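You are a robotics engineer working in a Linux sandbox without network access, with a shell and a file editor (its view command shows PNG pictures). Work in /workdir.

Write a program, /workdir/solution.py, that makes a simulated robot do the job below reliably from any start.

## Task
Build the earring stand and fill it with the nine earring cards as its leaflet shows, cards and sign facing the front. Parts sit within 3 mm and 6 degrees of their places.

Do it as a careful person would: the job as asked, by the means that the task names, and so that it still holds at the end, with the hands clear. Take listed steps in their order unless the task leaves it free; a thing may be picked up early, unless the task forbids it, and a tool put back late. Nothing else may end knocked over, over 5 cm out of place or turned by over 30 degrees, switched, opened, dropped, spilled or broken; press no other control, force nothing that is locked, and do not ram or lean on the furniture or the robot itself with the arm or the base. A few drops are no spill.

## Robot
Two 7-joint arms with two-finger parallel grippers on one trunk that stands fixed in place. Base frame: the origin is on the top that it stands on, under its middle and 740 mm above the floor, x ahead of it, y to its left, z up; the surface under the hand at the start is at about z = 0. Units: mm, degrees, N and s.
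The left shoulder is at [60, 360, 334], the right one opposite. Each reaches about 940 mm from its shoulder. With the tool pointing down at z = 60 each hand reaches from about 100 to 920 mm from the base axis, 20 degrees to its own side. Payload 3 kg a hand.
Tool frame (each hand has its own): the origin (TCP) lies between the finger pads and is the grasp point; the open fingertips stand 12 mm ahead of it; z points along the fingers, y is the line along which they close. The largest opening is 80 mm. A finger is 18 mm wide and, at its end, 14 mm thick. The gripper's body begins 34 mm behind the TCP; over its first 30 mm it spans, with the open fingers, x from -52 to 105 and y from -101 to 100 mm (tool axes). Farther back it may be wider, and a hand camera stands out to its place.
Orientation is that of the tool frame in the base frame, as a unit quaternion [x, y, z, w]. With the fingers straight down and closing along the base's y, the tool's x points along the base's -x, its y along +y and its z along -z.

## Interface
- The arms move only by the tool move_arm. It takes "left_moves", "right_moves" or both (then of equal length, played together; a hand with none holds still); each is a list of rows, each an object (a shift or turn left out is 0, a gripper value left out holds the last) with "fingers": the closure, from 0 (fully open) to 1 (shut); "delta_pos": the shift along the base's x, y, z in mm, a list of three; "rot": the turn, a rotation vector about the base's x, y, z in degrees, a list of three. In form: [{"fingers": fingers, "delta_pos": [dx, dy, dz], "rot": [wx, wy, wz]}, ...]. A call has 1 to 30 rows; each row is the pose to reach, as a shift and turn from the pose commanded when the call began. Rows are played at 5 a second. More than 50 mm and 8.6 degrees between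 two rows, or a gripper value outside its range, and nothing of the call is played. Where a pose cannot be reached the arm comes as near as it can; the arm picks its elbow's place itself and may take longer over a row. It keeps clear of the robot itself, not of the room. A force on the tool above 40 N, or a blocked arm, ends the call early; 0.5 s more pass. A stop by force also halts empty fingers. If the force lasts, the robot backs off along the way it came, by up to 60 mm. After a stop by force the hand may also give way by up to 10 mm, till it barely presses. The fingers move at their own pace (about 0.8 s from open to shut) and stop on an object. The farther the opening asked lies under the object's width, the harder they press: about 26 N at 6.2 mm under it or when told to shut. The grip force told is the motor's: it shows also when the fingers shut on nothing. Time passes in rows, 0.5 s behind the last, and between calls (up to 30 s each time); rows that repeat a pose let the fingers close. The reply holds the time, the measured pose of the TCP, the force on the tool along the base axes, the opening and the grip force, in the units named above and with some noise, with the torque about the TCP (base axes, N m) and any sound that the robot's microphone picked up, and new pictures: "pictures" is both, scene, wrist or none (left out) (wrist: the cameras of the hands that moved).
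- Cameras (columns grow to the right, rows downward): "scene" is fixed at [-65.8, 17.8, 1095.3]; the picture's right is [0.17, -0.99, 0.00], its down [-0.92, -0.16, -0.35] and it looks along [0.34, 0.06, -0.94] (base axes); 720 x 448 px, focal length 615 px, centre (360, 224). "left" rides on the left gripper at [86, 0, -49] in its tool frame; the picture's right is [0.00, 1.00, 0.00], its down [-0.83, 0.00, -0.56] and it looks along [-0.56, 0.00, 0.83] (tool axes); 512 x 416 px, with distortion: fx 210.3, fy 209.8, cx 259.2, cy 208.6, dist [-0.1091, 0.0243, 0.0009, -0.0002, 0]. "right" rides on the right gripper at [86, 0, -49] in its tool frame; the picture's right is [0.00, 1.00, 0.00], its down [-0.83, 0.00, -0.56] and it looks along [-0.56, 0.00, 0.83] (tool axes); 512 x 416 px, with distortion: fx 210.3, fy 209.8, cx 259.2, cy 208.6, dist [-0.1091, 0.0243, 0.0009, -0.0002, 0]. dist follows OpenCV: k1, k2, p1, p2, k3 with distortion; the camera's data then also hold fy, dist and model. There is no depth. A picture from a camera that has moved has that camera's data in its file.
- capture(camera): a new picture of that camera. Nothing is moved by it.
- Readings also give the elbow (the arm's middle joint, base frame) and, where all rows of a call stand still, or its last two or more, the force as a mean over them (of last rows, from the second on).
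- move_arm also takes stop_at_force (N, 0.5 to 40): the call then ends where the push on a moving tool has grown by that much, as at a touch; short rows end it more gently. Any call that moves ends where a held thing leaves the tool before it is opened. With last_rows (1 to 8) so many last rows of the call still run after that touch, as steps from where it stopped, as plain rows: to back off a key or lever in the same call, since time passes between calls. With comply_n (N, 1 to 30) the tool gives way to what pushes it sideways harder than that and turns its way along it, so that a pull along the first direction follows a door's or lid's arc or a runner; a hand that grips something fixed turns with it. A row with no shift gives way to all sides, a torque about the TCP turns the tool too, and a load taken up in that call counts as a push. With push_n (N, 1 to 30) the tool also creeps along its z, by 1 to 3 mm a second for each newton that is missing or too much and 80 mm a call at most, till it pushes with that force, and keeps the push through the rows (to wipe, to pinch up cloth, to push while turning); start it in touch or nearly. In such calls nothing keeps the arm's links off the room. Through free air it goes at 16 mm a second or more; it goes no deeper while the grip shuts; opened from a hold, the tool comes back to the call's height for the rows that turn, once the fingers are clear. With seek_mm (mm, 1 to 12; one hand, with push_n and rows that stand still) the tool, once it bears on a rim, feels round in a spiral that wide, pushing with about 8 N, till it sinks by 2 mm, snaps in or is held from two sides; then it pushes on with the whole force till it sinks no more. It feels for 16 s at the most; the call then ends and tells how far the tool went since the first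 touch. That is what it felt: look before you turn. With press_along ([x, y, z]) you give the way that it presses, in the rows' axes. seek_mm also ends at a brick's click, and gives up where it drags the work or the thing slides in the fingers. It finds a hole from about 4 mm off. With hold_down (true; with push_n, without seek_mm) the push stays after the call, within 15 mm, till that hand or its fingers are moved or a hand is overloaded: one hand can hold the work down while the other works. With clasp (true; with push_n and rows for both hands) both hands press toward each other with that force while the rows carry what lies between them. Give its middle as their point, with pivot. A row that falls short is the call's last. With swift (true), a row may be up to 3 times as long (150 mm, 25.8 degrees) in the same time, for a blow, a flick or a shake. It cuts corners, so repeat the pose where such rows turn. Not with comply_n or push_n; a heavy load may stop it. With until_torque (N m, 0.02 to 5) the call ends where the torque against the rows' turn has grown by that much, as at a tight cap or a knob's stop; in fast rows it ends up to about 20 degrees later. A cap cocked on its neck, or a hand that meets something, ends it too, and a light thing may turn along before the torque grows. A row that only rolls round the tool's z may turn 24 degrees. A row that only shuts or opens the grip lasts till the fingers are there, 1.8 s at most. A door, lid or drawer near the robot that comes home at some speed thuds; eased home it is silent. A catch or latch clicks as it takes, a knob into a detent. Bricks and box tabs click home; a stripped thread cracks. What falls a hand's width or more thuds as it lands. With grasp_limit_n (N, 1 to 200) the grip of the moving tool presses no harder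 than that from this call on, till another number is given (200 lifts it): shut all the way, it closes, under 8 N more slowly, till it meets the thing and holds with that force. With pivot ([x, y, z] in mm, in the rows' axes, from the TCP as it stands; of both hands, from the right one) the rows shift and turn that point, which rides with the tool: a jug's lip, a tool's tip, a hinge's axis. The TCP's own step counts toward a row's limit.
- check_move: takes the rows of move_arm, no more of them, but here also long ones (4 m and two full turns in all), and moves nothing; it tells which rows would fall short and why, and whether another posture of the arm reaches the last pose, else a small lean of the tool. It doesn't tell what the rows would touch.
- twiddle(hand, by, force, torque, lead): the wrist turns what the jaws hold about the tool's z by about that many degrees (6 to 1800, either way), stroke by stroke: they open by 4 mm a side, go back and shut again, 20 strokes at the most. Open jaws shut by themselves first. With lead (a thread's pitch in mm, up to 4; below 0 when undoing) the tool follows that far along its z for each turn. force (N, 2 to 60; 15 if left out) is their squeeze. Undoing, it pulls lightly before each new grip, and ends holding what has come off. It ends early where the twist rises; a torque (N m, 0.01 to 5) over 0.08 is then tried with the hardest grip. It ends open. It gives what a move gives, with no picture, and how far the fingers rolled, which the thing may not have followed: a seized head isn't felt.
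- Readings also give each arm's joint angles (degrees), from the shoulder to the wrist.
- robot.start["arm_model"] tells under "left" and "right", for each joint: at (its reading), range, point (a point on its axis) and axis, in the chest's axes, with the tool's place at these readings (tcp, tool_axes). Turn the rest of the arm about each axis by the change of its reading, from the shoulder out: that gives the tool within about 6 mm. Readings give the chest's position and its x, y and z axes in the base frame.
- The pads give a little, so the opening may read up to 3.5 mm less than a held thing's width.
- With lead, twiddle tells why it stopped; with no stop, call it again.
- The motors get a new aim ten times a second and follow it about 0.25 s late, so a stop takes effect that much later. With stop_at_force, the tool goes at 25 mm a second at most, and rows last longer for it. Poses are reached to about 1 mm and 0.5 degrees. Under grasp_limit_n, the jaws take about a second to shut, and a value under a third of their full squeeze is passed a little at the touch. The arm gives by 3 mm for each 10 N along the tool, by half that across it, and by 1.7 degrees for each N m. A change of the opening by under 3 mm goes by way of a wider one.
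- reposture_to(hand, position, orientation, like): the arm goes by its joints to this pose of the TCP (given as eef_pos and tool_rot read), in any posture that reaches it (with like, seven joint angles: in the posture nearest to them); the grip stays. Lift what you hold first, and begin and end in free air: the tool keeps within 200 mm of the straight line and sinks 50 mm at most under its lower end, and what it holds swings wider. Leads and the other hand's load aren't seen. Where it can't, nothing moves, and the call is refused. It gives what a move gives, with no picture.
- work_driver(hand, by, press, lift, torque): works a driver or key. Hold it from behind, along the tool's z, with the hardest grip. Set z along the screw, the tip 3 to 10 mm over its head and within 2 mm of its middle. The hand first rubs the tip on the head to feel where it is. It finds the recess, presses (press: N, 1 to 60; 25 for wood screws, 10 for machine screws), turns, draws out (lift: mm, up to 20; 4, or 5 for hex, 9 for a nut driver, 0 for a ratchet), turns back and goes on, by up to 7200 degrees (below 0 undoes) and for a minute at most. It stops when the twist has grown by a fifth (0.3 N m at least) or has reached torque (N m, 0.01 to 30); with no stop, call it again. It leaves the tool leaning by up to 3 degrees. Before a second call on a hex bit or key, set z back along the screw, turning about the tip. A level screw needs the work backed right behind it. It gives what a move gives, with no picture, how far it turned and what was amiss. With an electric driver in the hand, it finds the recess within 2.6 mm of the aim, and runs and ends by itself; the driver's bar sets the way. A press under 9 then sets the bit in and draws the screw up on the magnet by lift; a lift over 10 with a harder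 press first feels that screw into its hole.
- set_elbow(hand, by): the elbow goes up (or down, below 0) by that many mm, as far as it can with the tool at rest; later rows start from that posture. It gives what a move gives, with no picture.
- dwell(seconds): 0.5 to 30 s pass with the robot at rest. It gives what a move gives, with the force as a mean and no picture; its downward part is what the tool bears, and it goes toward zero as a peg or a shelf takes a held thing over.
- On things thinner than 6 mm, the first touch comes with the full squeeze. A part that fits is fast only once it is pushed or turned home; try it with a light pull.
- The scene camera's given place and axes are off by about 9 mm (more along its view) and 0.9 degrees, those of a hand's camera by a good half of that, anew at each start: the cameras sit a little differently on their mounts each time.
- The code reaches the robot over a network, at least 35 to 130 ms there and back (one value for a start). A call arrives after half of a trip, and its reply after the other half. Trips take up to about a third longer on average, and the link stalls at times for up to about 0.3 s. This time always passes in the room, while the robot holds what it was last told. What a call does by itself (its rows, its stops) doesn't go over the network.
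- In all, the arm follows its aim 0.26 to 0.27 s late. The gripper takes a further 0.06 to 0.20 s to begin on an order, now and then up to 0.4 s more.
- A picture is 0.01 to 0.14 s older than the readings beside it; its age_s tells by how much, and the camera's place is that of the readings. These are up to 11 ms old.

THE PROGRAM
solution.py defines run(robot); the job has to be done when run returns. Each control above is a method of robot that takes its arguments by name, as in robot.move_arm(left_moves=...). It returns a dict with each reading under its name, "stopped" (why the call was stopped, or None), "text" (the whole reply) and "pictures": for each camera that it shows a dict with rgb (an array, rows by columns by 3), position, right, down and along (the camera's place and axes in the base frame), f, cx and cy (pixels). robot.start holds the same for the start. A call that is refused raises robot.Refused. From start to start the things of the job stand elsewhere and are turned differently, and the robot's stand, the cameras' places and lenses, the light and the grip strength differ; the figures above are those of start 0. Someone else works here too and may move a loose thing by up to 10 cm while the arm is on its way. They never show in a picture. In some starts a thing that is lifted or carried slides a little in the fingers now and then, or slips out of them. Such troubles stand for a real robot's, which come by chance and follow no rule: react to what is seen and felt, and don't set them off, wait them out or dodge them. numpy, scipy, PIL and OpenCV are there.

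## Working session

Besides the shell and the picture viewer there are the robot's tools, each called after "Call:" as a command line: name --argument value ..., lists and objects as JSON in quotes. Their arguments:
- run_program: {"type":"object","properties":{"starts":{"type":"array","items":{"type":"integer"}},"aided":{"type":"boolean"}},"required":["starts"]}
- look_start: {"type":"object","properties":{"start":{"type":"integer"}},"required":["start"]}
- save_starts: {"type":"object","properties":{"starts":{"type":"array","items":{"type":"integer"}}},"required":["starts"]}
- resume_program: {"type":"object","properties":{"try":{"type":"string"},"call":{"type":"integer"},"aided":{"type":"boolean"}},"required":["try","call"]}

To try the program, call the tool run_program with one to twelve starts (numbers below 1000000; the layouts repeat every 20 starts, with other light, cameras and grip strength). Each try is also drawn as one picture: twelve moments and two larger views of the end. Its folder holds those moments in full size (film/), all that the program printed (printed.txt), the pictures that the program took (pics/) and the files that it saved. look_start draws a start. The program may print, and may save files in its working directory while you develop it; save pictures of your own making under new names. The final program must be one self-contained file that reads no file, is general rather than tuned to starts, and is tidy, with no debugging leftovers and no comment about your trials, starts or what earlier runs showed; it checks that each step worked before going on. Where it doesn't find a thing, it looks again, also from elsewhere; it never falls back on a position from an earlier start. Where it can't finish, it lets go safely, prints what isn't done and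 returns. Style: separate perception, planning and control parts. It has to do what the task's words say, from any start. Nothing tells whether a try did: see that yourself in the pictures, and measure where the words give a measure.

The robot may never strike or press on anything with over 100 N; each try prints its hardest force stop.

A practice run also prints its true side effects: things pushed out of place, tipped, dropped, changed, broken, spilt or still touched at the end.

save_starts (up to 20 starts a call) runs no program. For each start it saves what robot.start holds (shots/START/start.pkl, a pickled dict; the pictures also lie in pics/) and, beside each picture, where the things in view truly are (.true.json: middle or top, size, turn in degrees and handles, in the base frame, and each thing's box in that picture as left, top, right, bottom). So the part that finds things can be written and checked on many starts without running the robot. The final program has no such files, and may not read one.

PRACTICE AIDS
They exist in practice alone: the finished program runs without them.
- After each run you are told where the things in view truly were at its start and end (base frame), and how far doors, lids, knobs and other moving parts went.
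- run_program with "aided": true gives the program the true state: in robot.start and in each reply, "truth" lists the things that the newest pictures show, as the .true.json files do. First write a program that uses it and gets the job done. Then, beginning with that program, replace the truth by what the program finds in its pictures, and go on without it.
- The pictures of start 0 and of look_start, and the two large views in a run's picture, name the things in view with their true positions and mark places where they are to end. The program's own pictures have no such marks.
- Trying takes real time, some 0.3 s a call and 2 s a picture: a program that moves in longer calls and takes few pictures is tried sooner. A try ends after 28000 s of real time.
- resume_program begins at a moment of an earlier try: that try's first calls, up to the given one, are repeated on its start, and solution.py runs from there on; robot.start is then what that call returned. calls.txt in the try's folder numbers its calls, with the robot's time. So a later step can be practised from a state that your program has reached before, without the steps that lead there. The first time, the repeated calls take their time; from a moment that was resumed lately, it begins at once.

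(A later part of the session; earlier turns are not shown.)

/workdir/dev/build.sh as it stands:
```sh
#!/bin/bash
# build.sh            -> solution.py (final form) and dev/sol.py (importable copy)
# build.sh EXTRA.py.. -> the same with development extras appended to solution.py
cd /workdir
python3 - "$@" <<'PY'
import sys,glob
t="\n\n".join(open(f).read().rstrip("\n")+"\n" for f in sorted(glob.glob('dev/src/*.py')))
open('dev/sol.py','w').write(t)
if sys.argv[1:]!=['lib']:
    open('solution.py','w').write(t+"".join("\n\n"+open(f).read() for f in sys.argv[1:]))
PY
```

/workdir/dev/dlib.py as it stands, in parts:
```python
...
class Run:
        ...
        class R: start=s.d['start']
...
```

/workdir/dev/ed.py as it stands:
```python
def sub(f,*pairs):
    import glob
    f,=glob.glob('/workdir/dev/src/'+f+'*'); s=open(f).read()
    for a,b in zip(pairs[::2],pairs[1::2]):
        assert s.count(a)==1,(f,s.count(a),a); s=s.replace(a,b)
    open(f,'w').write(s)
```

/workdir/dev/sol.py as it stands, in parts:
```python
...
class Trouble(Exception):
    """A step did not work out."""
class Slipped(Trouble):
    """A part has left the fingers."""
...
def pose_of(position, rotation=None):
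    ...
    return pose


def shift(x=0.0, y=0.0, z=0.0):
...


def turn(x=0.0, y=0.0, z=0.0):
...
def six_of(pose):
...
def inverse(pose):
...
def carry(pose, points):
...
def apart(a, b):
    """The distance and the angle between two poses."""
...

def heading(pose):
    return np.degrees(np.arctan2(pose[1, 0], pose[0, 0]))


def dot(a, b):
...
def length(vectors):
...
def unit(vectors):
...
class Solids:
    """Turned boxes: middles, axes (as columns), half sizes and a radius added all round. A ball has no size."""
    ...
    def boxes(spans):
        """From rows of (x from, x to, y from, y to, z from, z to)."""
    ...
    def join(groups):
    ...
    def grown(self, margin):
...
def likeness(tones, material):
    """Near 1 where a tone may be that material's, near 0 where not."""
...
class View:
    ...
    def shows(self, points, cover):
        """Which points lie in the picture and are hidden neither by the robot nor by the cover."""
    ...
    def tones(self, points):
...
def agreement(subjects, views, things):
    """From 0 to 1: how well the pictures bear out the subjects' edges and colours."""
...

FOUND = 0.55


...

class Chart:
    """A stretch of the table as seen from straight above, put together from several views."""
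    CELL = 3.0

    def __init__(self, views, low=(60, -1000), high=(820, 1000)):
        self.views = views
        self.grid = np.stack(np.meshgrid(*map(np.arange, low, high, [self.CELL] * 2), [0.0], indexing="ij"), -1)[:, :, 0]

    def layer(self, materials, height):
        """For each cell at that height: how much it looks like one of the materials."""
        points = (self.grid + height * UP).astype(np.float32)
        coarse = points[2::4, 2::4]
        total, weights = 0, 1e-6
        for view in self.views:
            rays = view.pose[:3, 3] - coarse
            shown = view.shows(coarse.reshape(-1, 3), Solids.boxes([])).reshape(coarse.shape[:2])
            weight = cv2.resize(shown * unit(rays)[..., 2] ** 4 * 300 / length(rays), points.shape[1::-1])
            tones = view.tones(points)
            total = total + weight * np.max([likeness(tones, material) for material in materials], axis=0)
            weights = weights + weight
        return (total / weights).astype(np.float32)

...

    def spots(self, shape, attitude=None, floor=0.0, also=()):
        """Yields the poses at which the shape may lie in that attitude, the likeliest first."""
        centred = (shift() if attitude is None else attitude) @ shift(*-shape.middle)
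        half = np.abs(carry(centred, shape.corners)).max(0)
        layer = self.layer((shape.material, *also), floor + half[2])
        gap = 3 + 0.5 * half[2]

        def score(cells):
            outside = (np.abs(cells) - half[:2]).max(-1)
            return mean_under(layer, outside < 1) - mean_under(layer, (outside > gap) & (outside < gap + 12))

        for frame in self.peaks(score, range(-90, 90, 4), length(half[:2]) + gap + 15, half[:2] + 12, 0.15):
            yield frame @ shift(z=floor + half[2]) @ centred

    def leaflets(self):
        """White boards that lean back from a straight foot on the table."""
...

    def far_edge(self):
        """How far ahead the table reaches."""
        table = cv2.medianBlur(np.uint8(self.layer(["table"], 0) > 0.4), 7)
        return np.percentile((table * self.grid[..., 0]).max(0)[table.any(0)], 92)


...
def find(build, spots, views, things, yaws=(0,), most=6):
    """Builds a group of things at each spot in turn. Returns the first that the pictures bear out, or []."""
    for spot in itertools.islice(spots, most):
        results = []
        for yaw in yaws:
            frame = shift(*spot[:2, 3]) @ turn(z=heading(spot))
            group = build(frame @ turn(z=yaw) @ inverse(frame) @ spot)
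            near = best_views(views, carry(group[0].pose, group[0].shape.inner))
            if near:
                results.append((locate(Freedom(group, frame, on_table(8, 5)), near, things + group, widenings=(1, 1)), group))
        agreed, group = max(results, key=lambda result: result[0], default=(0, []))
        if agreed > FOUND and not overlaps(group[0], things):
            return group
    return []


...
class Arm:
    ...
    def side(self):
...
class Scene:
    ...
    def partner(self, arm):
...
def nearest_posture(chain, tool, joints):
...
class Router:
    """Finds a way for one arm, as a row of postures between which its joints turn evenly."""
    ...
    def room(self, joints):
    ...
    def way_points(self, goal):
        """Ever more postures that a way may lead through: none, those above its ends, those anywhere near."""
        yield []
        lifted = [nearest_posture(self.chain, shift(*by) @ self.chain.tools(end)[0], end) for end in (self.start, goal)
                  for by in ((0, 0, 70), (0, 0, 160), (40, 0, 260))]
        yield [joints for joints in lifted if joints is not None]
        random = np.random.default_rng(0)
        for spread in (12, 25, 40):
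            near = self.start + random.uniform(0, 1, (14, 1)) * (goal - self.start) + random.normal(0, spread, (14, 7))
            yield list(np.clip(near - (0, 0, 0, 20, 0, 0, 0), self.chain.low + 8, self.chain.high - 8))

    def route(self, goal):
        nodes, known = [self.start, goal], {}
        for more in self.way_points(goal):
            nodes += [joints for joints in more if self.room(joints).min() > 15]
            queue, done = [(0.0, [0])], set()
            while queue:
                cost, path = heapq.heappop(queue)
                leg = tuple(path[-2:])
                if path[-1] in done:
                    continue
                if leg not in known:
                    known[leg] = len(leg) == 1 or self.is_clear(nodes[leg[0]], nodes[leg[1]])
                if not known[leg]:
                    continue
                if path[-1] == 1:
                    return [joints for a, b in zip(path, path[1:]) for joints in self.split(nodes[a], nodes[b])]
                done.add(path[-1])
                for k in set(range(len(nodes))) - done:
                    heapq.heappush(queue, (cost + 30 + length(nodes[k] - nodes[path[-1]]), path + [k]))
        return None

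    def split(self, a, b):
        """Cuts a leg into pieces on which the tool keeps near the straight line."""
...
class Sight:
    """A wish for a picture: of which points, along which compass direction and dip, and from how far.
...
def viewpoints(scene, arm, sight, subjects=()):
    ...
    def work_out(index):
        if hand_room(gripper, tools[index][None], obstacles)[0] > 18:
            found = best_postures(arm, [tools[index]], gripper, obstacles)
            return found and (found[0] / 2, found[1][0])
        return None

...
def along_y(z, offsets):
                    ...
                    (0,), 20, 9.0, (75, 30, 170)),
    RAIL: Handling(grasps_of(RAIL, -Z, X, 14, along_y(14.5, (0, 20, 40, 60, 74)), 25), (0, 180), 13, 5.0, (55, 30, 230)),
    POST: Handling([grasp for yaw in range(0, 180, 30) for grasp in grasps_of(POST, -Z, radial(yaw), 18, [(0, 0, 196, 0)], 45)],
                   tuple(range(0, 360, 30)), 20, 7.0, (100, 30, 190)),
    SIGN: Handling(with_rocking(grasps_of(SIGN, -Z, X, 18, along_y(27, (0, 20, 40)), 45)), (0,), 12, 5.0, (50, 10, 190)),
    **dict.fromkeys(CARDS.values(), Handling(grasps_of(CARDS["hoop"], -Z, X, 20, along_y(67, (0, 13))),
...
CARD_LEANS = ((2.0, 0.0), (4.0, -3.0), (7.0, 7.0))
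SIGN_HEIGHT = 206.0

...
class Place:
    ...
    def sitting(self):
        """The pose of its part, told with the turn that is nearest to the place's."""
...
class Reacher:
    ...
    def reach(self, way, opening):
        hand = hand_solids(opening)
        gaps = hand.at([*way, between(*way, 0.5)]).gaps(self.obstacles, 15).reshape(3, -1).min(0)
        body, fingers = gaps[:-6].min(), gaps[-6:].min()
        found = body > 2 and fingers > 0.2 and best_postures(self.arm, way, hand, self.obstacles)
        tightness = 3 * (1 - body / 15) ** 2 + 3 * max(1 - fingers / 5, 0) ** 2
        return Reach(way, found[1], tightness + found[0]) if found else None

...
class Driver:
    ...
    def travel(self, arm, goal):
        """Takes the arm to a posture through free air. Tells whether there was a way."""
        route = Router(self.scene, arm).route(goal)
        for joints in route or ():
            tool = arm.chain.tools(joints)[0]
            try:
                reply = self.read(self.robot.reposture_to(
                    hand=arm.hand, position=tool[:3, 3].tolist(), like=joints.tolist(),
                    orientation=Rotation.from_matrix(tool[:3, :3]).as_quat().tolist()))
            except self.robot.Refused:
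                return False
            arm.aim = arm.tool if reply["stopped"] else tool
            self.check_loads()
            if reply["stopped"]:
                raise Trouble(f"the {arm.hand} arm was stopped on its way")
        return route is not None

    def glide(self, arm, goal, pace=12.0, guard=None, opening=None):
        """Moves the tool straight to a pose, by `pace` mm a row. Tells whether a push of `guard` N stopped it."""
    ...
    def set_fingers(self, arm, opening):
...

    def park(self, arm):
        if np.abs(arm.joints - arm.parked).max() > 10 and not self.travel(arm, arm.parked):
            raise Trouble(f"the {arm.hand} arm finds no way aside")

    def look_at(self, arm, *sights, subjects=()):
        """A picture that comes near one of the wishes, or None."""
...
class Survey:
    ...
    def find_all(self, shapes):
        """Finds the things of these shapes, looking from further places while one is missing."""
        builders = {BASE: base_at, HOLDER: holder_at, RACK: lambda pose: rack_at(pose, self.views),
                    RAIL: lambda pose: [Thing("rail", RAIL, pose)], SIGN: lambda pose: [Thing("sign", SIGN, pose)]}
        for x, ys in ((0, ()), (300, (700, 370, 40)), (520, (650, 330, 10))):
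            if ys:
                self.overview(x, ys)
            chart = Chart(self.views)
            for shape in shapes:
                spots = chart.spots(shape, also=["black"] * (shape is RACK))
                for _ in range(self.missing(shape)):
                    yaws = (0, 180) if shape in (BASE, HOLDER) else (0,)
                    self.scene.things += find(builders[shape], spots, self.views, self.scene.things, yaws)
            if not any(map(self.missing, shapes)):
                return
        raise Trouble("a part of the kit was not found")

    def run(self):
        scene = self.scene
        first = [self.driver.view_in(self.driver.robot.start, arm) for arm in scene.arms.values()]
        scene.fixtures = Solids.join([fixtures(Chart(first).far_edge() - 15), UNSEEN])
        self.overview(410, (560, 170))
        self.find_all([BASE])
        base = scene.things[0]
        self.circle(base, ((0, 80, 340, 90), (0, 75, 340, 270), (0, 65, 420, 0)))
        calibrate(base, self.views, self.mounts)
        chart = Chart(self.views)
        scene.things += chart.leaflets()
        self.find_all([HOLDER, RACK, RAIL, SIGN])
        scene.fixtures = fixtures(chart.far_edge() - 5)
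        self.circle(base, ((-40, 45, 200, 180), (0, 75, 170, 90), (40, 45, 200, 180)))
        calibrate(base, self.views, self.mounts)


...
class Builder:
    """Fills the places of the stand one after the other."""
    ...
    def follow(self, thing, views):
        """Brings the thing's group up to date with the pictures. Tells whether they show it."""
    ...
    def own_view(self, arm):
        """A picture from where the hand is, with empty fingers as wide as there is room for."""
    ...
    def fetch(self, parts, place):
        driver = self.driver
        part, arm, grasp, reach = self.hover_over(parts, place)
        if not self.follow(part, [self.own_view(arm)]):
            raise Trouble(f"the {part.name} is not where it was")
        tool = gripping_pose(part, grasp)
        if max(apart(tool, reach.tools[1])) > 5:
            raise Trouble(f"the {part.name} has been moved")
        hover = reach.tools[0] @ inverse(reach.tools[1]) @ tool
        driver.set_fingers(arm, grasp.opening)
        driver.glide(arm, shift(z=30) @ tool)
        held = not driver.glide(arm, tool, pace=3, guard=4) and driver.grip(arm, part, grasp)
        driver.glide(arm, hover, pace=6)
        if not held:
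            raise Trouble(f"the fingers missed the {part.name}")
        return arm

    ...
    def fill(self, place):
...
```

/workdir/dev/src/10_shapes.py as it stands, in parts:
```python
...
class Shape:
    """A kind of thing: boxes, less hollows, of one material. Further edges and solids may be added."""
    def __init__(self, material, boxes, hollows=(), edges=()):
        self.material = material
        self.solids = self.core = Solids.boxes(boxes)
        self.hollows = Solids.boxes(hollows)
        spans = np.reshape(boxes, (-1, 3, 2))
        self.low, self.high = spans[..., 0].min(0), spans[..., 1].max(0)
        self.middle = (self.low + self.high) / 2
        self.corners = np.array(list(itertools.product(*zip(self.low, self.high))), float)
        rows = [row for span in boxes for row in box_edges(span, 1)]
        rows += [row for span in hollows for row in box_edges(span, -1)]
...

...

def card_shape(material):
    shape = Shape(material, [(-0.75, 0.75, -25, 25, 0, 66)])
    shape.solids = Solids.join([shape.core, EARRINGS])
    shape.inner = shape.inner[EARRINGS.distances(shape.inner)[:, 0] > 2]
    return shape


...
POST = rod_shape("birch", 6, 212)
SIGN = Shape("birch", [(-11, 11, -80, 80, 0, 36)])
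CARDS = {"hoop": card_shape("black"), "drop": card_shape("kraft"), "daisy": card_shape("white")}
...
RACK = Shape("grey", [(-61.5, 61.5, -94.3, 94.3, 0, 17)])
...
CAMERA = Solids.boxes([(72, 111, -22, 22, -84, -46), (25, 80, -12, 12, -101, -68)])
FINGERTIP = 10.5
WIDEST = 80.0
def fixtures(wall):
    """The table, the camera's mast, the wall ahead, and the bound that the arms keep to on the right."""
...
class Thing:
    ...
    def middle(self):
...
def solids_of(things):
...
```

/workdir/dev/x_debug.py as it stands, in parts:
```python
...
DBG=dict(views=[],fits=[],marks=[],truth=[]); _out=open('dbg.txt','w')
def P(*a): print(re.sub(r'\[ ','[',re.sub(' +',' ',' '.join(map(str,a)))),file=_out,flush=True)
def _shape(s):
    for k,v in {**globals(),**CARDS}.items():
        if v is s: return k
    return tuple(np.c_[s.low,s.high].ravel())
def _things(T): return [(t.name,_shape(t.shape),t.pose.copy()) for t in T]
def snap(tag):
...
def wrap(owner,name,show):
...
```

```bash
cd /workdir; dev/py - <<'E'
from ed import sub
sub('10','FINGERTIP = 10.5','FINGERTIP = 12.0','''        self.material = material
''','''        self.material, self.marks = material, np.zeros((0, 3))
''','''def card_shape(material):
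    shape = Shape(material, [(-0.75, 0.75, -25, 25, 0, 66)])
''','''def marked(shape, half_width, bottom, top):
    """The shape with a field on its front in which it bears earrings or lettering."""
    shape.marks = np.array(list(itertools.product(shape.low[:1], np.linspace(-half_width, half_width, 15),
                                                  np.linspace(bottom, top, 9))))
    return shape


def card_shape(material):
    shape = marked(Shape(material, [(-0.75, 0.75, -25, 25, 0, 66)]), 18, 21, 40)
''','SIGN = Shape("birch", [(-11, 11, -80, 80, 0, 36)])','SIGN = marked(Shape("birch", [(-11, 11, -80, 80, 0, 36)]), 68, 9, 27)')
sub('21','''FOUND = 0.55
''','''def marked_share(thing, views, things, yaw):
    """How much of the field on its front (yaw 0) or back (yaw 180) has another colour, or None if it isn't seen."""
    pose = thing.pose @ turn(z=yaw)
    points, cover = carry(pose, thing.shape.marks), solids_of(other for other in things if other is not thing)
    foreign = total = 0.0
    for view in views:
        ray = view.pose[:3, 3] - thing.middle
        weight = max(-dot(unit(ray), pose[:3, 0]) - 0.2, 0) * 200 / length(ray)
        own = likeness(view.tones(points[view.shows(points, cover)]), thing.shape.material)
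        foreign, total = foreign + weight * np.sum(own < 0.15), total + weight * len(own)
    return foreign / total if total > 4 else None


FOUND = 0.55
''')
sub('22','''    def layer(self, materials, height):
        """For each cell at that height: how much it looks like one of the materials."""
''','''    def layer(self, materials, height, cover=Solids.boxes([]), unseen=0.0):
        """For each cell at that height: how much it looks like one of the materials."""
''','total, weights = 0, 1e-6','total, weights = 1e-6 * unseen, 1e-6','view.shows(coarse.reshape(-1, 3), Solids.boxes([]))','view.shows(coarse.reshape(-1, 3), cover)',
'''    def far_edge(self):''','''    def clutter(self, things):
        """Low boxes over the small things on the table that are none of the known ones."""
        table = self.layer(["table"], CLUTTER_HEIGHT / 2, solids_of(things).grown(14), unseen=1.0)
        _, _, blobs, _ = cv2.connectedComponentsWithStats(cv2.medianBlur(np.uint8(table < 0.3), 3))
        corners = [(self.grid[i, j], self.grid[i + rows - 1, j + columns - 1])
                   for j, i, columns, rows, area in blobs[1:] if area > 12 and max(rows, columns) < 60]
        return Solids.boxes([(a[0] - 4, b[0] + 4, a[1] - 4, b[1] + 4, 0, CLUTTER_HEIGHT) for a, b in corners])

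    def far_edge(self):''','''class Chart:''','''CLUTTER_HEIGHT = 38.0


class Chart:''')
sub('31','''                  for by in ((0, 0, 70), (0, 0, 160), (40, 0, 260))]
        yield [joints for joints in lifted if joints is not None]
''','''                  for by in ((0, 0, 25), (0, 0, 55), (0, 0, 100), (0, 0, 170), (40, 0, 260))]
        yield [joints for joints in lifted if joints is not None and self.room(joints).min() > 3]
''','''            yield list(np.clip(near - (0, 0, 0, 20, 0, 0, 0), self.chain.low + 8, self.chain.high - 8))
''','''            near = np.clip(near - (0, 0, 0, 20, 0, 0, 0), self.chain.low + 8, self.chain.high - 8)
            yield list(near[self.room(near).min(1) > 15])
''','''            nodes += [joints for joints in more if self.room(joints).min() > 15]
''','''            nodes += more
''','(found[0] / 2, found[1][0])','(found[0], found[1][0])')
sub('32','fingers > 0.2','fingers > 1.5','along_y(14.5, (0, 20, 40, 60, 74)), 25)','along_y(17.5, (0, 20, 40, 60, 74)), 25)','SIGN_HEIGHT = 206.0','SIGN_HEIGHT = 198.0','(0,), 12, 5.0, (50','(0,), 20, 6.0, (50')
sub('40','''            except self.robot.Refused:
                return False
''','''            except self.robot.Refused:
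                if np.abs(joints - arm.joints).max() > 20:
                    return False
                self.glide(arm, tool, pace=8)
                continue
''','''    def park(self, arm):''','''    def rise(self, arm, height):
        """Takes the hand straight up to that height, or as near to it as its posture lets it."""
        for share in (1, 0.7, 0.4, 0.2):
            goal = shift(z=share * max(height - arm.aim[2, 3], 0)) @ arm.aim
            joints = nearest_posture(arm.chain, goal, arm.joints)
            if joints is not None and np.abs(joints - arm.joints).max() < 70:
                self.glide(arm, goal)
                return

    def park(self, arm):''')
sub('50','''        scene.fixtures = fixtures(chart.far_edge() - 5)
''','''        scene.fixtures = Solids.join([fixtures(chart.far_edge() - 5), chart.clutter(scene.things)])
''','''    def run(self):''','''    def from_above(self, point):
        """Yields pictures of the table round a point, each from another side."""
        arms = sorted(self.scene.arms.values(), key=lambda arm: (bool(arm.load), length(arm.chain.shoulder - point)))
        for (azimuth, dip, distance), arm in itertools.product(((0, 85, 350), (70, 60, 380), (-70, 60, 380)), arms):
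            self.driver.park(self.scene.partner(arm))
            view = self.driver.look_at(arm, Sight(point * (1, 1, 0), azimuth, dip, distance), subjects=self.scene.things)
            if view:
                yield view

    def find_moved(self, thing):
        """Finds the group of a thing that has been moved on the table."""
        group = self.scene.group(thing)
        carrier, others = group[0], [other for other in self.scene.things if other not in group]
        attitude = turn(z=-heading(carrier.pose)) @ shift(*-carrier.pose[:3, 3]) @ carrier.pose

        def build(pose):
            return [replace(member, pose=pose @ inverse(carrier.pose) @ member.pose) for member in group]

        views = []
        for view in self.from_above(carrier.middle):
            views.append(view)
            chart = Chart(views, carrier.middle[:2] - 280, carrier.middle[:2] + 280)
            spots = (min(spot, spun(spot, 180), key=lambda pose: apart(pose, carrier.pose)[1])
                     for spot in chart.spots(carrier.shape, attitude))
            found = find(build, spots, views, others)
            if found:
                for member, copy in zip(group, found):
                    member.pose = copy.pose
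                return
        raise Trouble(f"the {carrier.name} is not to be found")

    def run(self):''','chart.spots(shape, also=["black"] * (shape is RACK))','chart.spots(shape)')
sub('22','floor=0.0, also=()):','floor=0.0):','(shape.material, *also)','[shape.material] + ["black"] * (shape is RACK)','''            group = build(frame @ turn(z=yaw) @ inverse(frame) @ spot)
''','''            group = build(spun(spot, yaw))
''')
sub('00','''def heading(pose):''','''def spun(pose, degrees):
    """The pose turned about the upright through its origin."""
    return pose_of(pose[:3, 3], turn(z=degrees)[:3, :3] @ pose[:3, :3])


def heading(pose):''')
sub('51','''        if not self.follow(part, [self.own_view(arm)]):
            raise Trouble(f"the {part.name} is not where it was")
''','''        if not self.follow(part, [self.own_view(arm)]):
            driver.rise(arm, 260)
            self.survey.find_moved(part)
            raise Trouble(f"the {part.name} is not where it was")
''')
E
cat > dev/x_tmp.py <<'E'
_ov=Builder.own_view
def ov(s,arm):
    v=_ov(s,arm); o=[]
    for t in s.scene.things:
        if t.carrier is None and t.name!='leaflet' and t is not arm.load:
            g=s.scene.group(t); sh=v.shows(carry(t.pose,t.shape.inner),solids_of(u for u in s.scene.things if u not in g)).mean()
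            if sh>.5: o.append('%s %.1f %.0f %.2f'%(t.name[:5],sh,length(t.middle-v.pose[:3,3]),agreement(g,[v],s.scene.things)))
    P('  SEEN',v.index,'; '.join(o)); return v
Builder.own_view=ov
def ml(r,s,arm,views):
    if len(arm.load.shape.marks): P('  MARK',arm.load.name,[marked_share(arm.load,views,s.scene.things,y) for y in(0,180)])
wrap(Builder,'measure_load',ml)
def brun(s):
    sign=[t for t in s.scene.things if t.shape is SIGN][0]
    m=[marked_share(sign,s.survey.views,s.scene.things,y) for y in(0,180)]; P('MARK survey',m,'clutter',len(s.scene.fixtures.middle)-4)
    if (m[0] is not None and m[0]<.3): sign.pose=sign.pose@turn(z=180)
    for p in s.places:
        if any(b.part is None for b in p.bearers): continue
        held=None
        try: s.fill(p)
        except Slipped as e:
            part=e.part; P('SLIP at',part.pose[:3,3]); s.scene.things.remove(part)
            for a in s.scene.arms.values(): a.booked=(); s.driver.rise(a,260)
            for a in s.scene.arms.values(): s.driver.set_fingers(a,80)
            v=next(s.survey.from_above(part.middle)); P('SLIPVIEW',v.index,[(t['centre'],t['tilt']) for t in DBG['truth'][-1][1] if part.name.split()[0] in t['name']])
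    for p in s.places:
        if p.part: P('FINAL',p.name,six_of(inverse(s.base.pose@p.local)@p.sitting()))
Builder.run=brun
E
dev/py - <<'E'
from ed import sub
sub('00','''    """A part has left the fingers."""
''','''    """A part has left the fingers."""

    def __init__(self, part):
        super().__init__(f"the {part.name} slipped out of the fingers")
        self.part = part
''')
sub('40','raise Slipped(f"the {part.name} slipped out of the {arm.hand} hand")','raise Slipped(part)')
E
dev/build.sh dev/x_debug.py dev/x_job.py dev/x_tmp.py; dev/py - <<'E'
from dlib import *
r=Run('15_3'); sc,pl,p=r.snap(3); a=sc.arms['left']; R=Router(sc,a); g=np.array([36.0, 1.0, 16.0, 164.0, -1.0, 15.0, -37.0])
print(R.route(g)); print(r.d['truth'][0][1][0] if isinstance(r.d['truth'][0][1],list) else r.d['truth'][0][1].keys())
for n in('15_3','15_7','12_6','11_2'):
    r=Run(n); T=r.snap(0)[0].things if 'snaps' in r.d else [t for t in r.things if t.name!='leaflet']+Chart([r.view(i) for i in range(4)]).leaflets(); c=Chart([r.view(i) for i in range(10)]).clutter(T); print(n,[tuple(map(int,(*m[:2],*h[:2]))) for m,h in zip(c.middle,c.half)])
E
```

```text
[array([ 37.23, -30.98,   9.27, 145.72,   5.28,  64.98, -47.  ]), array([ 34.1 ,  -4.92,  19.38, 164.34,   4.74,  20.33, -41.  ]), array([ 36.,   1.,  16., 164.,  -1.,  15., -37.])]
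{'name': 'stepped cheek', 'centre': [325.0, -94.0, 66.0], 'size': [6.0, 127.0, 120.0], 'yaw': -86.0, 'tilt': 0, 'foot_top_z': [6.0, 126.0]}
15_3 [(73, -265, 17, 13), (217, -188, 23, 5), (274, -716, 23, 23), (273, -484, 16, 19), (276, -785, 13, 17), (276, -415, 13, 13), (333, -598, 55, 61), (313, -850, 17, 25), (321, 422, 16, 7), (345, -785, 22, 26), (343, -413, 17, 20), (346, -715, 14, 16), (345, -487, 10, 13), (415, -785, 20, 26), (414, -481, 16, 19), (415, -715, 8, 16), (415, -416, 8, 14), (495, 150, 7, 29), (505, 264, 8, 41), (517, 383, 8, 40), (529, 494, 8, 43)]
15_7 [(67, -266, 11, 11), (69, 447, 13, 8), (73, -448, 11, 7), (274, -767, 20, 20), (273, -535, 16, 19), (276, -466, 13, 10), (276, -836, 10, 14), (330, -649, 55, 61), (313, -902, 14, 23), (346, -836, 20, 23), (345, -464, 16, 17), (345, -767, 10, 11), (345, -535, 7, 13), (415, -836, 20, 23), (414, -533, 16, 17), (415, -767, 8, 14), (415, -467, 8, 11), (493, 38, 8, 55), (504, 191, 10, 67), (517, 356, 8, 49)]
12_6 [(72, -265, 16, 13), (82, 56, 8, 10), (180, -308, 13, 5), (229, -319, 23, 7), (274, -766, 23, 25), (271, -533, 17, 17), (276, -833, 16, 20), (274, -466, 14, 13), (333, -647, 55, 62), (295, 398, 14, 7), (313, -901, 17, 28), (312, -332, 16, 5), (345, -835, 22, 28), (345, -764, 16, 17), (343, -461, 17, 17), (337, -247, 8, 10), (345, -535, 10, 13), (396, -214, 19, 13), (414, -835, 19, 28), (414, -533, 16, 17), (414, -766, 10, 19), (415, -466, 8, 13), (456, 303, 16, 8), (483, 101, 7, 31)]
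11_2 [(73, 450, 17, 11), (81, 638, 25, 19), (228, 50, 19, 7), (274, -365, 20, 23), (273, -134, 16, 17), (276, -434, 13, 14), (276, -65, 13, 11), (285, 38, 16, 7), (331, -247, 56, 61), (313, -499, 17, 16), (334, 26, 17, 7), (346, -433, 20, 22), (343, -62, 17, 17), (346, -365, 11, 17), (345, -136, 10, 13), (391, 14, 14, 7), (414, -433, 19, 22), (414, -133, 16, 16), (415, -365, 8, 17), (415, -65, 8, 14), (495, 818, 7, 46), (505, 621, 8, 62), (516, 486, 10, 32)]
```

```bash
cd /workdir; wc -l dev/src/*.py dev/*.py; cat dev/build.sh; cat dev/src/00_geometry.py dev/src/10_shapes.py
```

```text
   176 dev/src/00_geometry.py
   153 dev/src/10_shapes.py
    81 dev/src/20_views.py
   207 dev/src/21_fit.py
   163 dev/src/22_find.py
   150 dev/src/30_kinematics.py
   152 dev/src/31_routes.py
   179 dev/src/32_transfers.py
   130 dev/src/40_control.py
   103 dev/src/50_survey.py
   144 dev/src/51_build.py
    62 dev/cal0.py
    24 dev/cal1.py
   105 dev/dlib.py
     6 dev/ed.py
    16 dev/layouts.py
    14 dev/mont.py
    11 dev/o2.py
    14 dev/ortho.py
  1658 dev/sol.py
     6 dev/t1.py
    26 dev/t2.py
    13 dev/t3.py
    29 dev/t4.py
    16 dev/t5.py
    60 dev/x_debug.py
    20 dev/x_job.py
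     8 dev/x_survey.py
    28 dev/x_tmp.py
    45 dev/xlib.py
  3799 total
#!/bin/bash
# build.sh            -> solution.py (final form) and dev/sol.py (importable copy)
# build.sh EXTRA.py.. -> the same with development extras appended to solution.py
cd /workdir
python3 - "$@" <<'PY'
import sys,glob
t="\n\n".join(open(f).read().rstrip("\n")+"\n" for f in sorted(glob.glob('dev/src/*.py')))
open('dev/sol.py','w').write(t)
if sys.argv[1:]!=['lib']:
    open('solution.py','w').write(t+"".join("\n\n"+open(f).read() for f in sys.argv[1:]))
PY
"""Builds the earring stand and fills it with its nine cards, as the leaflet shows.

The file has five parts: geometry, the shapes of the kit and of the robot, perception, planning and control.
The job at the end ties them together. Lengths are in mm, angles in degrees, poses are 4 x 4 matrices.
"""
import heapq
import itertools
from dataclasses import dataclass, field, replace

import cv2
import numpy as np
from scipy.spatial.transform import Rotation

HANDS = ("left", "right")
OTHER = {"left": "right", "right": "left"}
UP = np.array([0.0, 0.0, 1.0])


class Trouble(Exception):
    """A step did not work out."""


class Slipped(Trouble):
    """A part has left the fingers."""

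    def __init__(self, part):
        super().__init__(f"the {part.name} slipped out of the fingers")
        self.part = part


# ======================================================================================================
# Geometry
# ======================================================================================================

def pose_of(position, rotation=None):
    pose = np.eye(4)
    pose[:3, 3] = position
    if rotation is not None:
        pose[:3, :3] = rotation
    return pose


def shift(x=0.0, y=0.0, z=0.0):
    return pose_of((x, y, z))


def turn(x=0.0, y=0.0, z=0.0):
    return pose_of((0, 0, 0), cv2.Rodrigues(np.radians([float(x), y, z]))[0])


def motion(six):
    """The pose for a shift and a rotation vector."""
    return shift(*six[:3]) @ turn(*six[3:])


def six_of(pose):
    return np.r_[pose[:3, 3], Rotation.from_matrix(pose[:3, :3]).as_rotvec(degrees=True)]


def inverse(pose):
    return pose_of(-pose[:3, :3].T @ pose[:3, 3], pose[:3, :3].T)


def carry(pose, points):
    return np.asarray(points) @ pose[:3, :3].T + pose[:3, 3]


def apart(a, b):
    """The distance and the angle between two poses."""
    six = six_of(inverse(a) @ b)
    return length(six[:3]), length(six[3:])


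def between(a, b, share):
    """The pose at that share of the straight way from a to b."""
    return a @ motion(six_of(inverse(a) @ b) * share)


def spun(pose, degrees):
    """The pose turned about the upright through its origin."""
    return pose_of(pose[:3, 3], turn(z=degrees)[:3, :3] @ pose[:3, :3])


def heading(pose):
    return np.degrees(np.arctan2(pose[1, 0], pose[0, 0]))


def dot(a, b):
    return np.einsum("...i,...i->...", a, b)


def length(vectors):
    return np.sqrt(dot(vectors, vectors))


def unit(vectors):
    return vectors / np.maximum(length(vectors), 1e-9)[..., None]


@dataclass
class Solids:
    """Turned boxes: middles, axes (as columns), half sizes and a radius added all round. A ball has no size."""
    middle: np.ndarray
    axes: np.ndarray
    half: np.ndarray
    radius: np.ndarray

    @staticmethod
    def boxes(spans):
        """From rows of (x from, x to, y from, y to, z from, z to)."""
        spans = np.array(spans, float).reshape(-1, 3, 2)
        return Solids(spans.mean(2), np.tile(np.eye(3), (len(spans), 1, 1)), np.abs(np.diff(spans)[..., 0]) / 2,
                      np.zeros(len(spans)))

    @staticmethod
    def balls(rows):
        """From rows of (x, y, z, radius)."""
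        rows = np.reshape(rows, (-1, 4))
        return Solids.boxes(np.repeat(rows[:, :3], 2, axis=1)).grown(rows[:, 3])

    @staticmethod
    def join(groups):
        groups = [vars(group).values() for group in (Solids.boxes([]), *groups)]
        return Solids(*map(np.concatenate, zip(*groups)))

    def at(self, poses):
        """These solids at one pose, or at each of several poses."""
        poses = np.reshape(poses, (-1, 1, 4, 4))
        middle = (poses[..., :3, :3] @ self.middle[..., None])[..., 0] + poses[..., :3, 3]
        return Solids(middle.reshape(-1, 3), (poses[..., :3, :3] @ self.axes).reshape(-1, 3, 3),
                      np.tile(self.half, (len(poses), 1)), np.tile(self.radius, len(poses)))

    def grown(self, margin):
        return replace(self, radius=self.radius + margin)

    def distances(self, points):
        """From each point (rows) to each solid (columns)."""
        local = np.tensordot(points, self.axes, (1, 1)) - np.einsum("bi,bij->bj", self.middle, self.axes)
        return length(np.maximum(np.abs(local) - self.half, 0)) - self.radius

    def gaps(self, others, enough):
        """For each solid the least gap to the others (below 0: the overlap), or `enough` if it is wider."""
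        gaps = np.full(len(self.middle), float(enough))
        rough = others.distances(self.middle) - (length(self.half) + self.radius)[:, None]
        i, j = np.nonzero(rough < enough)
        a, b = self.half[i], others.half[j]
        rot = self.axes[i].transpose(0, 2, 1) @ others.axes[j]
        t = np.einsum("ni,nij->nj", others.middle[j] - self.middle[i], self.axes[i])
        size = np.abs(rot)
        gap = np.maximum(np.abs(t) - a - dot(size, b[:, None]),
                         np.abs(np.einsum("ni,nij->nj", t, rot)) - b - np.einsum("ni,nij->nj", a, size)).max(1)
        for (m, m1, m2), (n, n1, n2) in itertools.product(((0, 1, 2), (1, 2, 0), (2, 0, 1)), repeat=2):
            sine = np.hypot(rot[:, m1, n], rot[:, m2, n])
            across = (np.abs(t[:, m2] * rot[:, m1, n] - t[:, m1] * rot[:, m2, n])
                      - a[:, m1] * size[:, m2, n] - a[:, m2] * size[:, m1, n]
                      - b[:, n1] * size[:, m, n2] - b[:, n2] * size[:, m, n1])
            gap = np.where(sine > 0.05, np.maximum(gap, across / np.maximum(sine, 0.05)), gap)
        gap = np.maximum(gap, length(np.maximum(np.abs(t) - a, 0)) - length(b))
        np.minimum.at(gaps, i, np.maximum(gap - self.radius[i] - others.radius[j], rough[i, j]))
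        return gaps

    def hide(self, eye, points):
        """Which of the points lie behind a solid, seen from the eye."""
        hidden = np.zeros(len(points), bool)
        rays = points - eye
        offset = self.middle - eye
        reach = length(self.half) + self.radius
        along = unit(rays) @ offset.T
        i, j = np.nonzero((dot(offset, offset) - along ** 2 < reach ** 2) & (along > -reach))
        origin = np.einsum("bi,bij->bj", -offset, self.axes)[j]
        ray = np.einsum("ni,nij->nj", rays[i], self.axes[j])
        ray[np.abs(ray) < 1e-9] = 1e-9
        middle, spread = -origin / ray, (self.half + self.radius[:, None])[j] / np.abs(ray)
        enter, leave = (middle - spread).max(1, initial=0), (middle + spread).min(1, initial=1)
        hidden[i[enter < leave]] = True
        return hidden
# ======================================================================================================
# Shapes. A part's origin is the middle of its foot; on the finished stand its x points to the back.
# ======================================================================================================

@dataclass
class Edges:
    """Points on convex edges, each with the edge's direction and the normals and widths of its two faces."""
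    point: np.ndarray
    along: np.ndarray
    normals: np.ndarray
    widths: np.ndarray


def box_edges(span, sign):
    """The edges of a box (sign 1), or of a hollow (sign -1) that opens in any of its faces."""
    span, axes = np.reshape(span, (3, 2)).astype(float), np.eye(3)
    size = span[:, 1] - span[:, 0]
    for k, end_i, end_j in itertools.product(range(3), (0, 1), (0, 1)):
        i, j = (k + 1) % 3, (k + 2) % 3
        first, second = axes[i] * (2 * end_i - 1), axes[j] * (2 * end_j - 1)
        faces = ([((first, second), (size[j], size[i]))] if sign > 0 else
                 [((first, -second), (6.0, size[i])), ((-first, second), (size[j], 6.0))])
        count = int(2.2 * np.sqrt(max(size[k] - 4, 0)))
        for place in span[k, 0] + 1.5 + (size[k] - 3) * (np.arange(count) + 0.5) / max(count, 1):
            point = axes[k] * place + axes[i] * span[i, end_i] + axes[j] * span[j, end_j]
            yield from ((point, axes[k], normals, widths) for normals, widths in faces)


def radial(degrees):
    return turn(z=degrees)[:3, 0]


def hole_edges(middle, radius):
    for angle in range(0, 360, 24):
        yield middle + radius * radial(angle), radial(angle + 90), (UP, -radial(angle)), (6.0, 12.0)


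def rod_edges(radius, height):
    for angle in range(0, 360, 15):
        out = radial(angle)
        for z in np.linspace(3, height - 3, 30):
            yield radius * out + z * UP, UP, (radial(angle - 7.5), radial(angle + 7.5)), (45.0, 45.0)
        for z, normal in ((0.0, -UP), (height, UP)):
            yield (radius - 0.7) * out + z * UP, radial(angle + 90), (normal, out), (2 * radius, height)


class Shape:
    """A kind of thing: boxes, less hollows, of one material. Further edges and solids may be added."""

    def __init__(self, material, boxes, hollows=(), edges=()):
        self.material, self.marks = material, np.zeros((0, 3))
        self.solids = self.core = Solids.boxes(boxes)
        self.hollows = Solids.boxes(hollows)
        spans = np.reshape(boxes, (-1, 3, 2))
        self.low, self.high = spans[..., 0].min(0), spans[..., 1].max(0)
        self.middle = (self.low + self.high) / 2
        self.corners = np.array(list(itertools.product(*zip(self.low, self.high))), float)
        rows = [row for span in boxes for row in box_edges(span, 1)]
        rows += [row for span in hollows for row in box_edges(span, -1)]
        self.edges = Edges(*map(np.array, zip(*self.convex(rows), *edges)))
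        inner = np.random.default_rng(0).uniform(0.1, 0.9, (200, 3)) * (self.high - self.low) + self.low
        self.inner = inner[self.holds(inner)][:100]

    def holds(self, points):
        return ((self.core.distances(points) <= 0).any(1)) & ~(self.hollows.distances(points) <= 0).any(1)

    def convex(self, rows):
        point, _, normals, _ = map(np.array, zip(*rows))
        full = [self.holds(point + 0.1 * (a * normals[:, 0] + b * normals[:, 1])) for a in (-1, 1) for b in (-1, 1)]
        return itertools.compress(rows, full[0] & ~np.any(full[1:], axis=0))


def rod_shape(material, radius, height):
    shape = Shape(material, [(-radius, radius, -radius, radius, 0, height)])
    shape.edges = Edges(*map(np.array, zip(*rod_edges(radius, height))))
    shape.core = Solids.boxes([])
    return shape


def marked(shape, half_width, bottom, top):
    """The shape with a field on its front in which it bears earrings or lettering."""
    shape.marks = np.array(list(itertools.product(shape.low[:1], np.linspace(-half_width, half_width, 15),
                                                  np.linspace(bottom, top, 9))))
    return shape


def card_shape(material):
    shape = marked(Shape(material, [(-0.75, 0.75, -25, 25, 0, 66)]), 18, 21, 40)
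    shape.solids = Solids.join([shape.core, EARRINGS])
    shape.inner = shape.inner[EARRINGS.distances(shape.inner)[:, 0] > 2]
    return shape


SIDES = (1, -1)
STEPS = ((-47, 52), (0, 86), (47, 120))
CARD_PITCH = 59
CARD_AT_REST = shift(0.4) @ turn(y=-4.2)
EARRINGS = Solids.boxes([(-4.5, 0, -20, 20, 19, 49)])

BASE = Shape("walnut", [(-85, 85, -115, 115, 0, 26)],
             [(-59.2, 42.2, 97 * side - 3.45, 97 * side + 3.45, 6, 26) for side in SIDES],
             [row for side in SIDES for row in hole_edges((70, 60 * side, 26), 6.3)])
CHEEK = Shape("birch", [(-50, 50, -3, 3, 0, 20), (-63.5, -24.7, -3, 3, 20, 52), (-24.7, 22.3, -3, 3, 20, 86),
                        (22.3, 63.5, -3, 3, 20, 120)], [(x - 9.5, x + 9.5, -3, 3, z - 8, z) for x, z in STEPS])
RAIL = Shape("walnut", [(-9, 9, -112, 112, 0, 19)],
             [(-9, 9, 97 * side - 3.75, 97 * side + 3.75, 0, 5) for side in SIDES]
             + [(-2.7, 2.7, CARD_PITCH * k - 27, CARD_PITCH * k + 27, 9, 19) for k in (-1, 0, 1)])
POST = rod_shape("birch", 6, 212)
SIGN = marked(Shape("birch", [(-11, 11, -80, 80, 0, 36)]), 68, 9, 27)
CARDS = {"hoop": card_shape("black"), "drop": card_shape("kraft"), "daisy": card_shape("white")}
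HOLDER = Shape("grey", [(-95, 95, -40, 40, 0, 26)])
RACK = Shape("grey", [(-61.5, 61.5, -94.3, 94.3, 0, 17)])
LEAFLET = Shape("white", [(-2, 150, -227, 227, 0, 315)])
LEAFLET_LEAN = 28

HAND = Solids.boxes([(-20, 20, -95, 95, -45, -35), (-24, 24, -102, 102, -82, -45), (-33, 33, -102, 102, -125, -82),
                     (-53, -20, -19, 19, -82, -45)])
CAMERA = Solids.boxes([(72, 111, -22, 22, -84, -46), (25, 80, -12, 12, -101, -68)])
FINGERTIP = 12.0
WIDEST = 80.0


def fixtures(wall):
    """The table, the camera's mast, the wall ahead, and the bound that the arms keep to on the right."""
    return Solids.boxes([(-500, 1500, -2000, 2000, -100, 0), (-70, 45, -45, 45, 0, 1200),
                         (wall, 1500, -2000, 2000, 0, 2000), (-500, 1500, -1500, -835, 0, 2000)])


def finger_solids(opening):
    spans = ((0, 14, -7, FINGERTIP), (6, 21, -15, -7), (12, 27, -36, -15))
    return Solids.boxes([(-10, 10, side * (opening / 2 + inner), side * (opening / 2 + outer), back, front)
                         for side in SIDES for inner, outer, back, front in spans])


def hand_solids(opening):
    return Solids.join([HAND, CAMERA, finger_solids(opening)])


@dataclass(eq=False)
class Thing:
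    """Something in the room. `carrier` is the block or the base that it stands in, and moves with."""
    name: str
    shape: Shape
    pose: np.ndarray
    carrier: "Thing" = None

    @property
    def middle(self):
        return carry(self.pose, self.shape.middle)


def solids_of(things):
    return Solids.join(thing.shape.solids.at(thing.pose) for thing in things)
```

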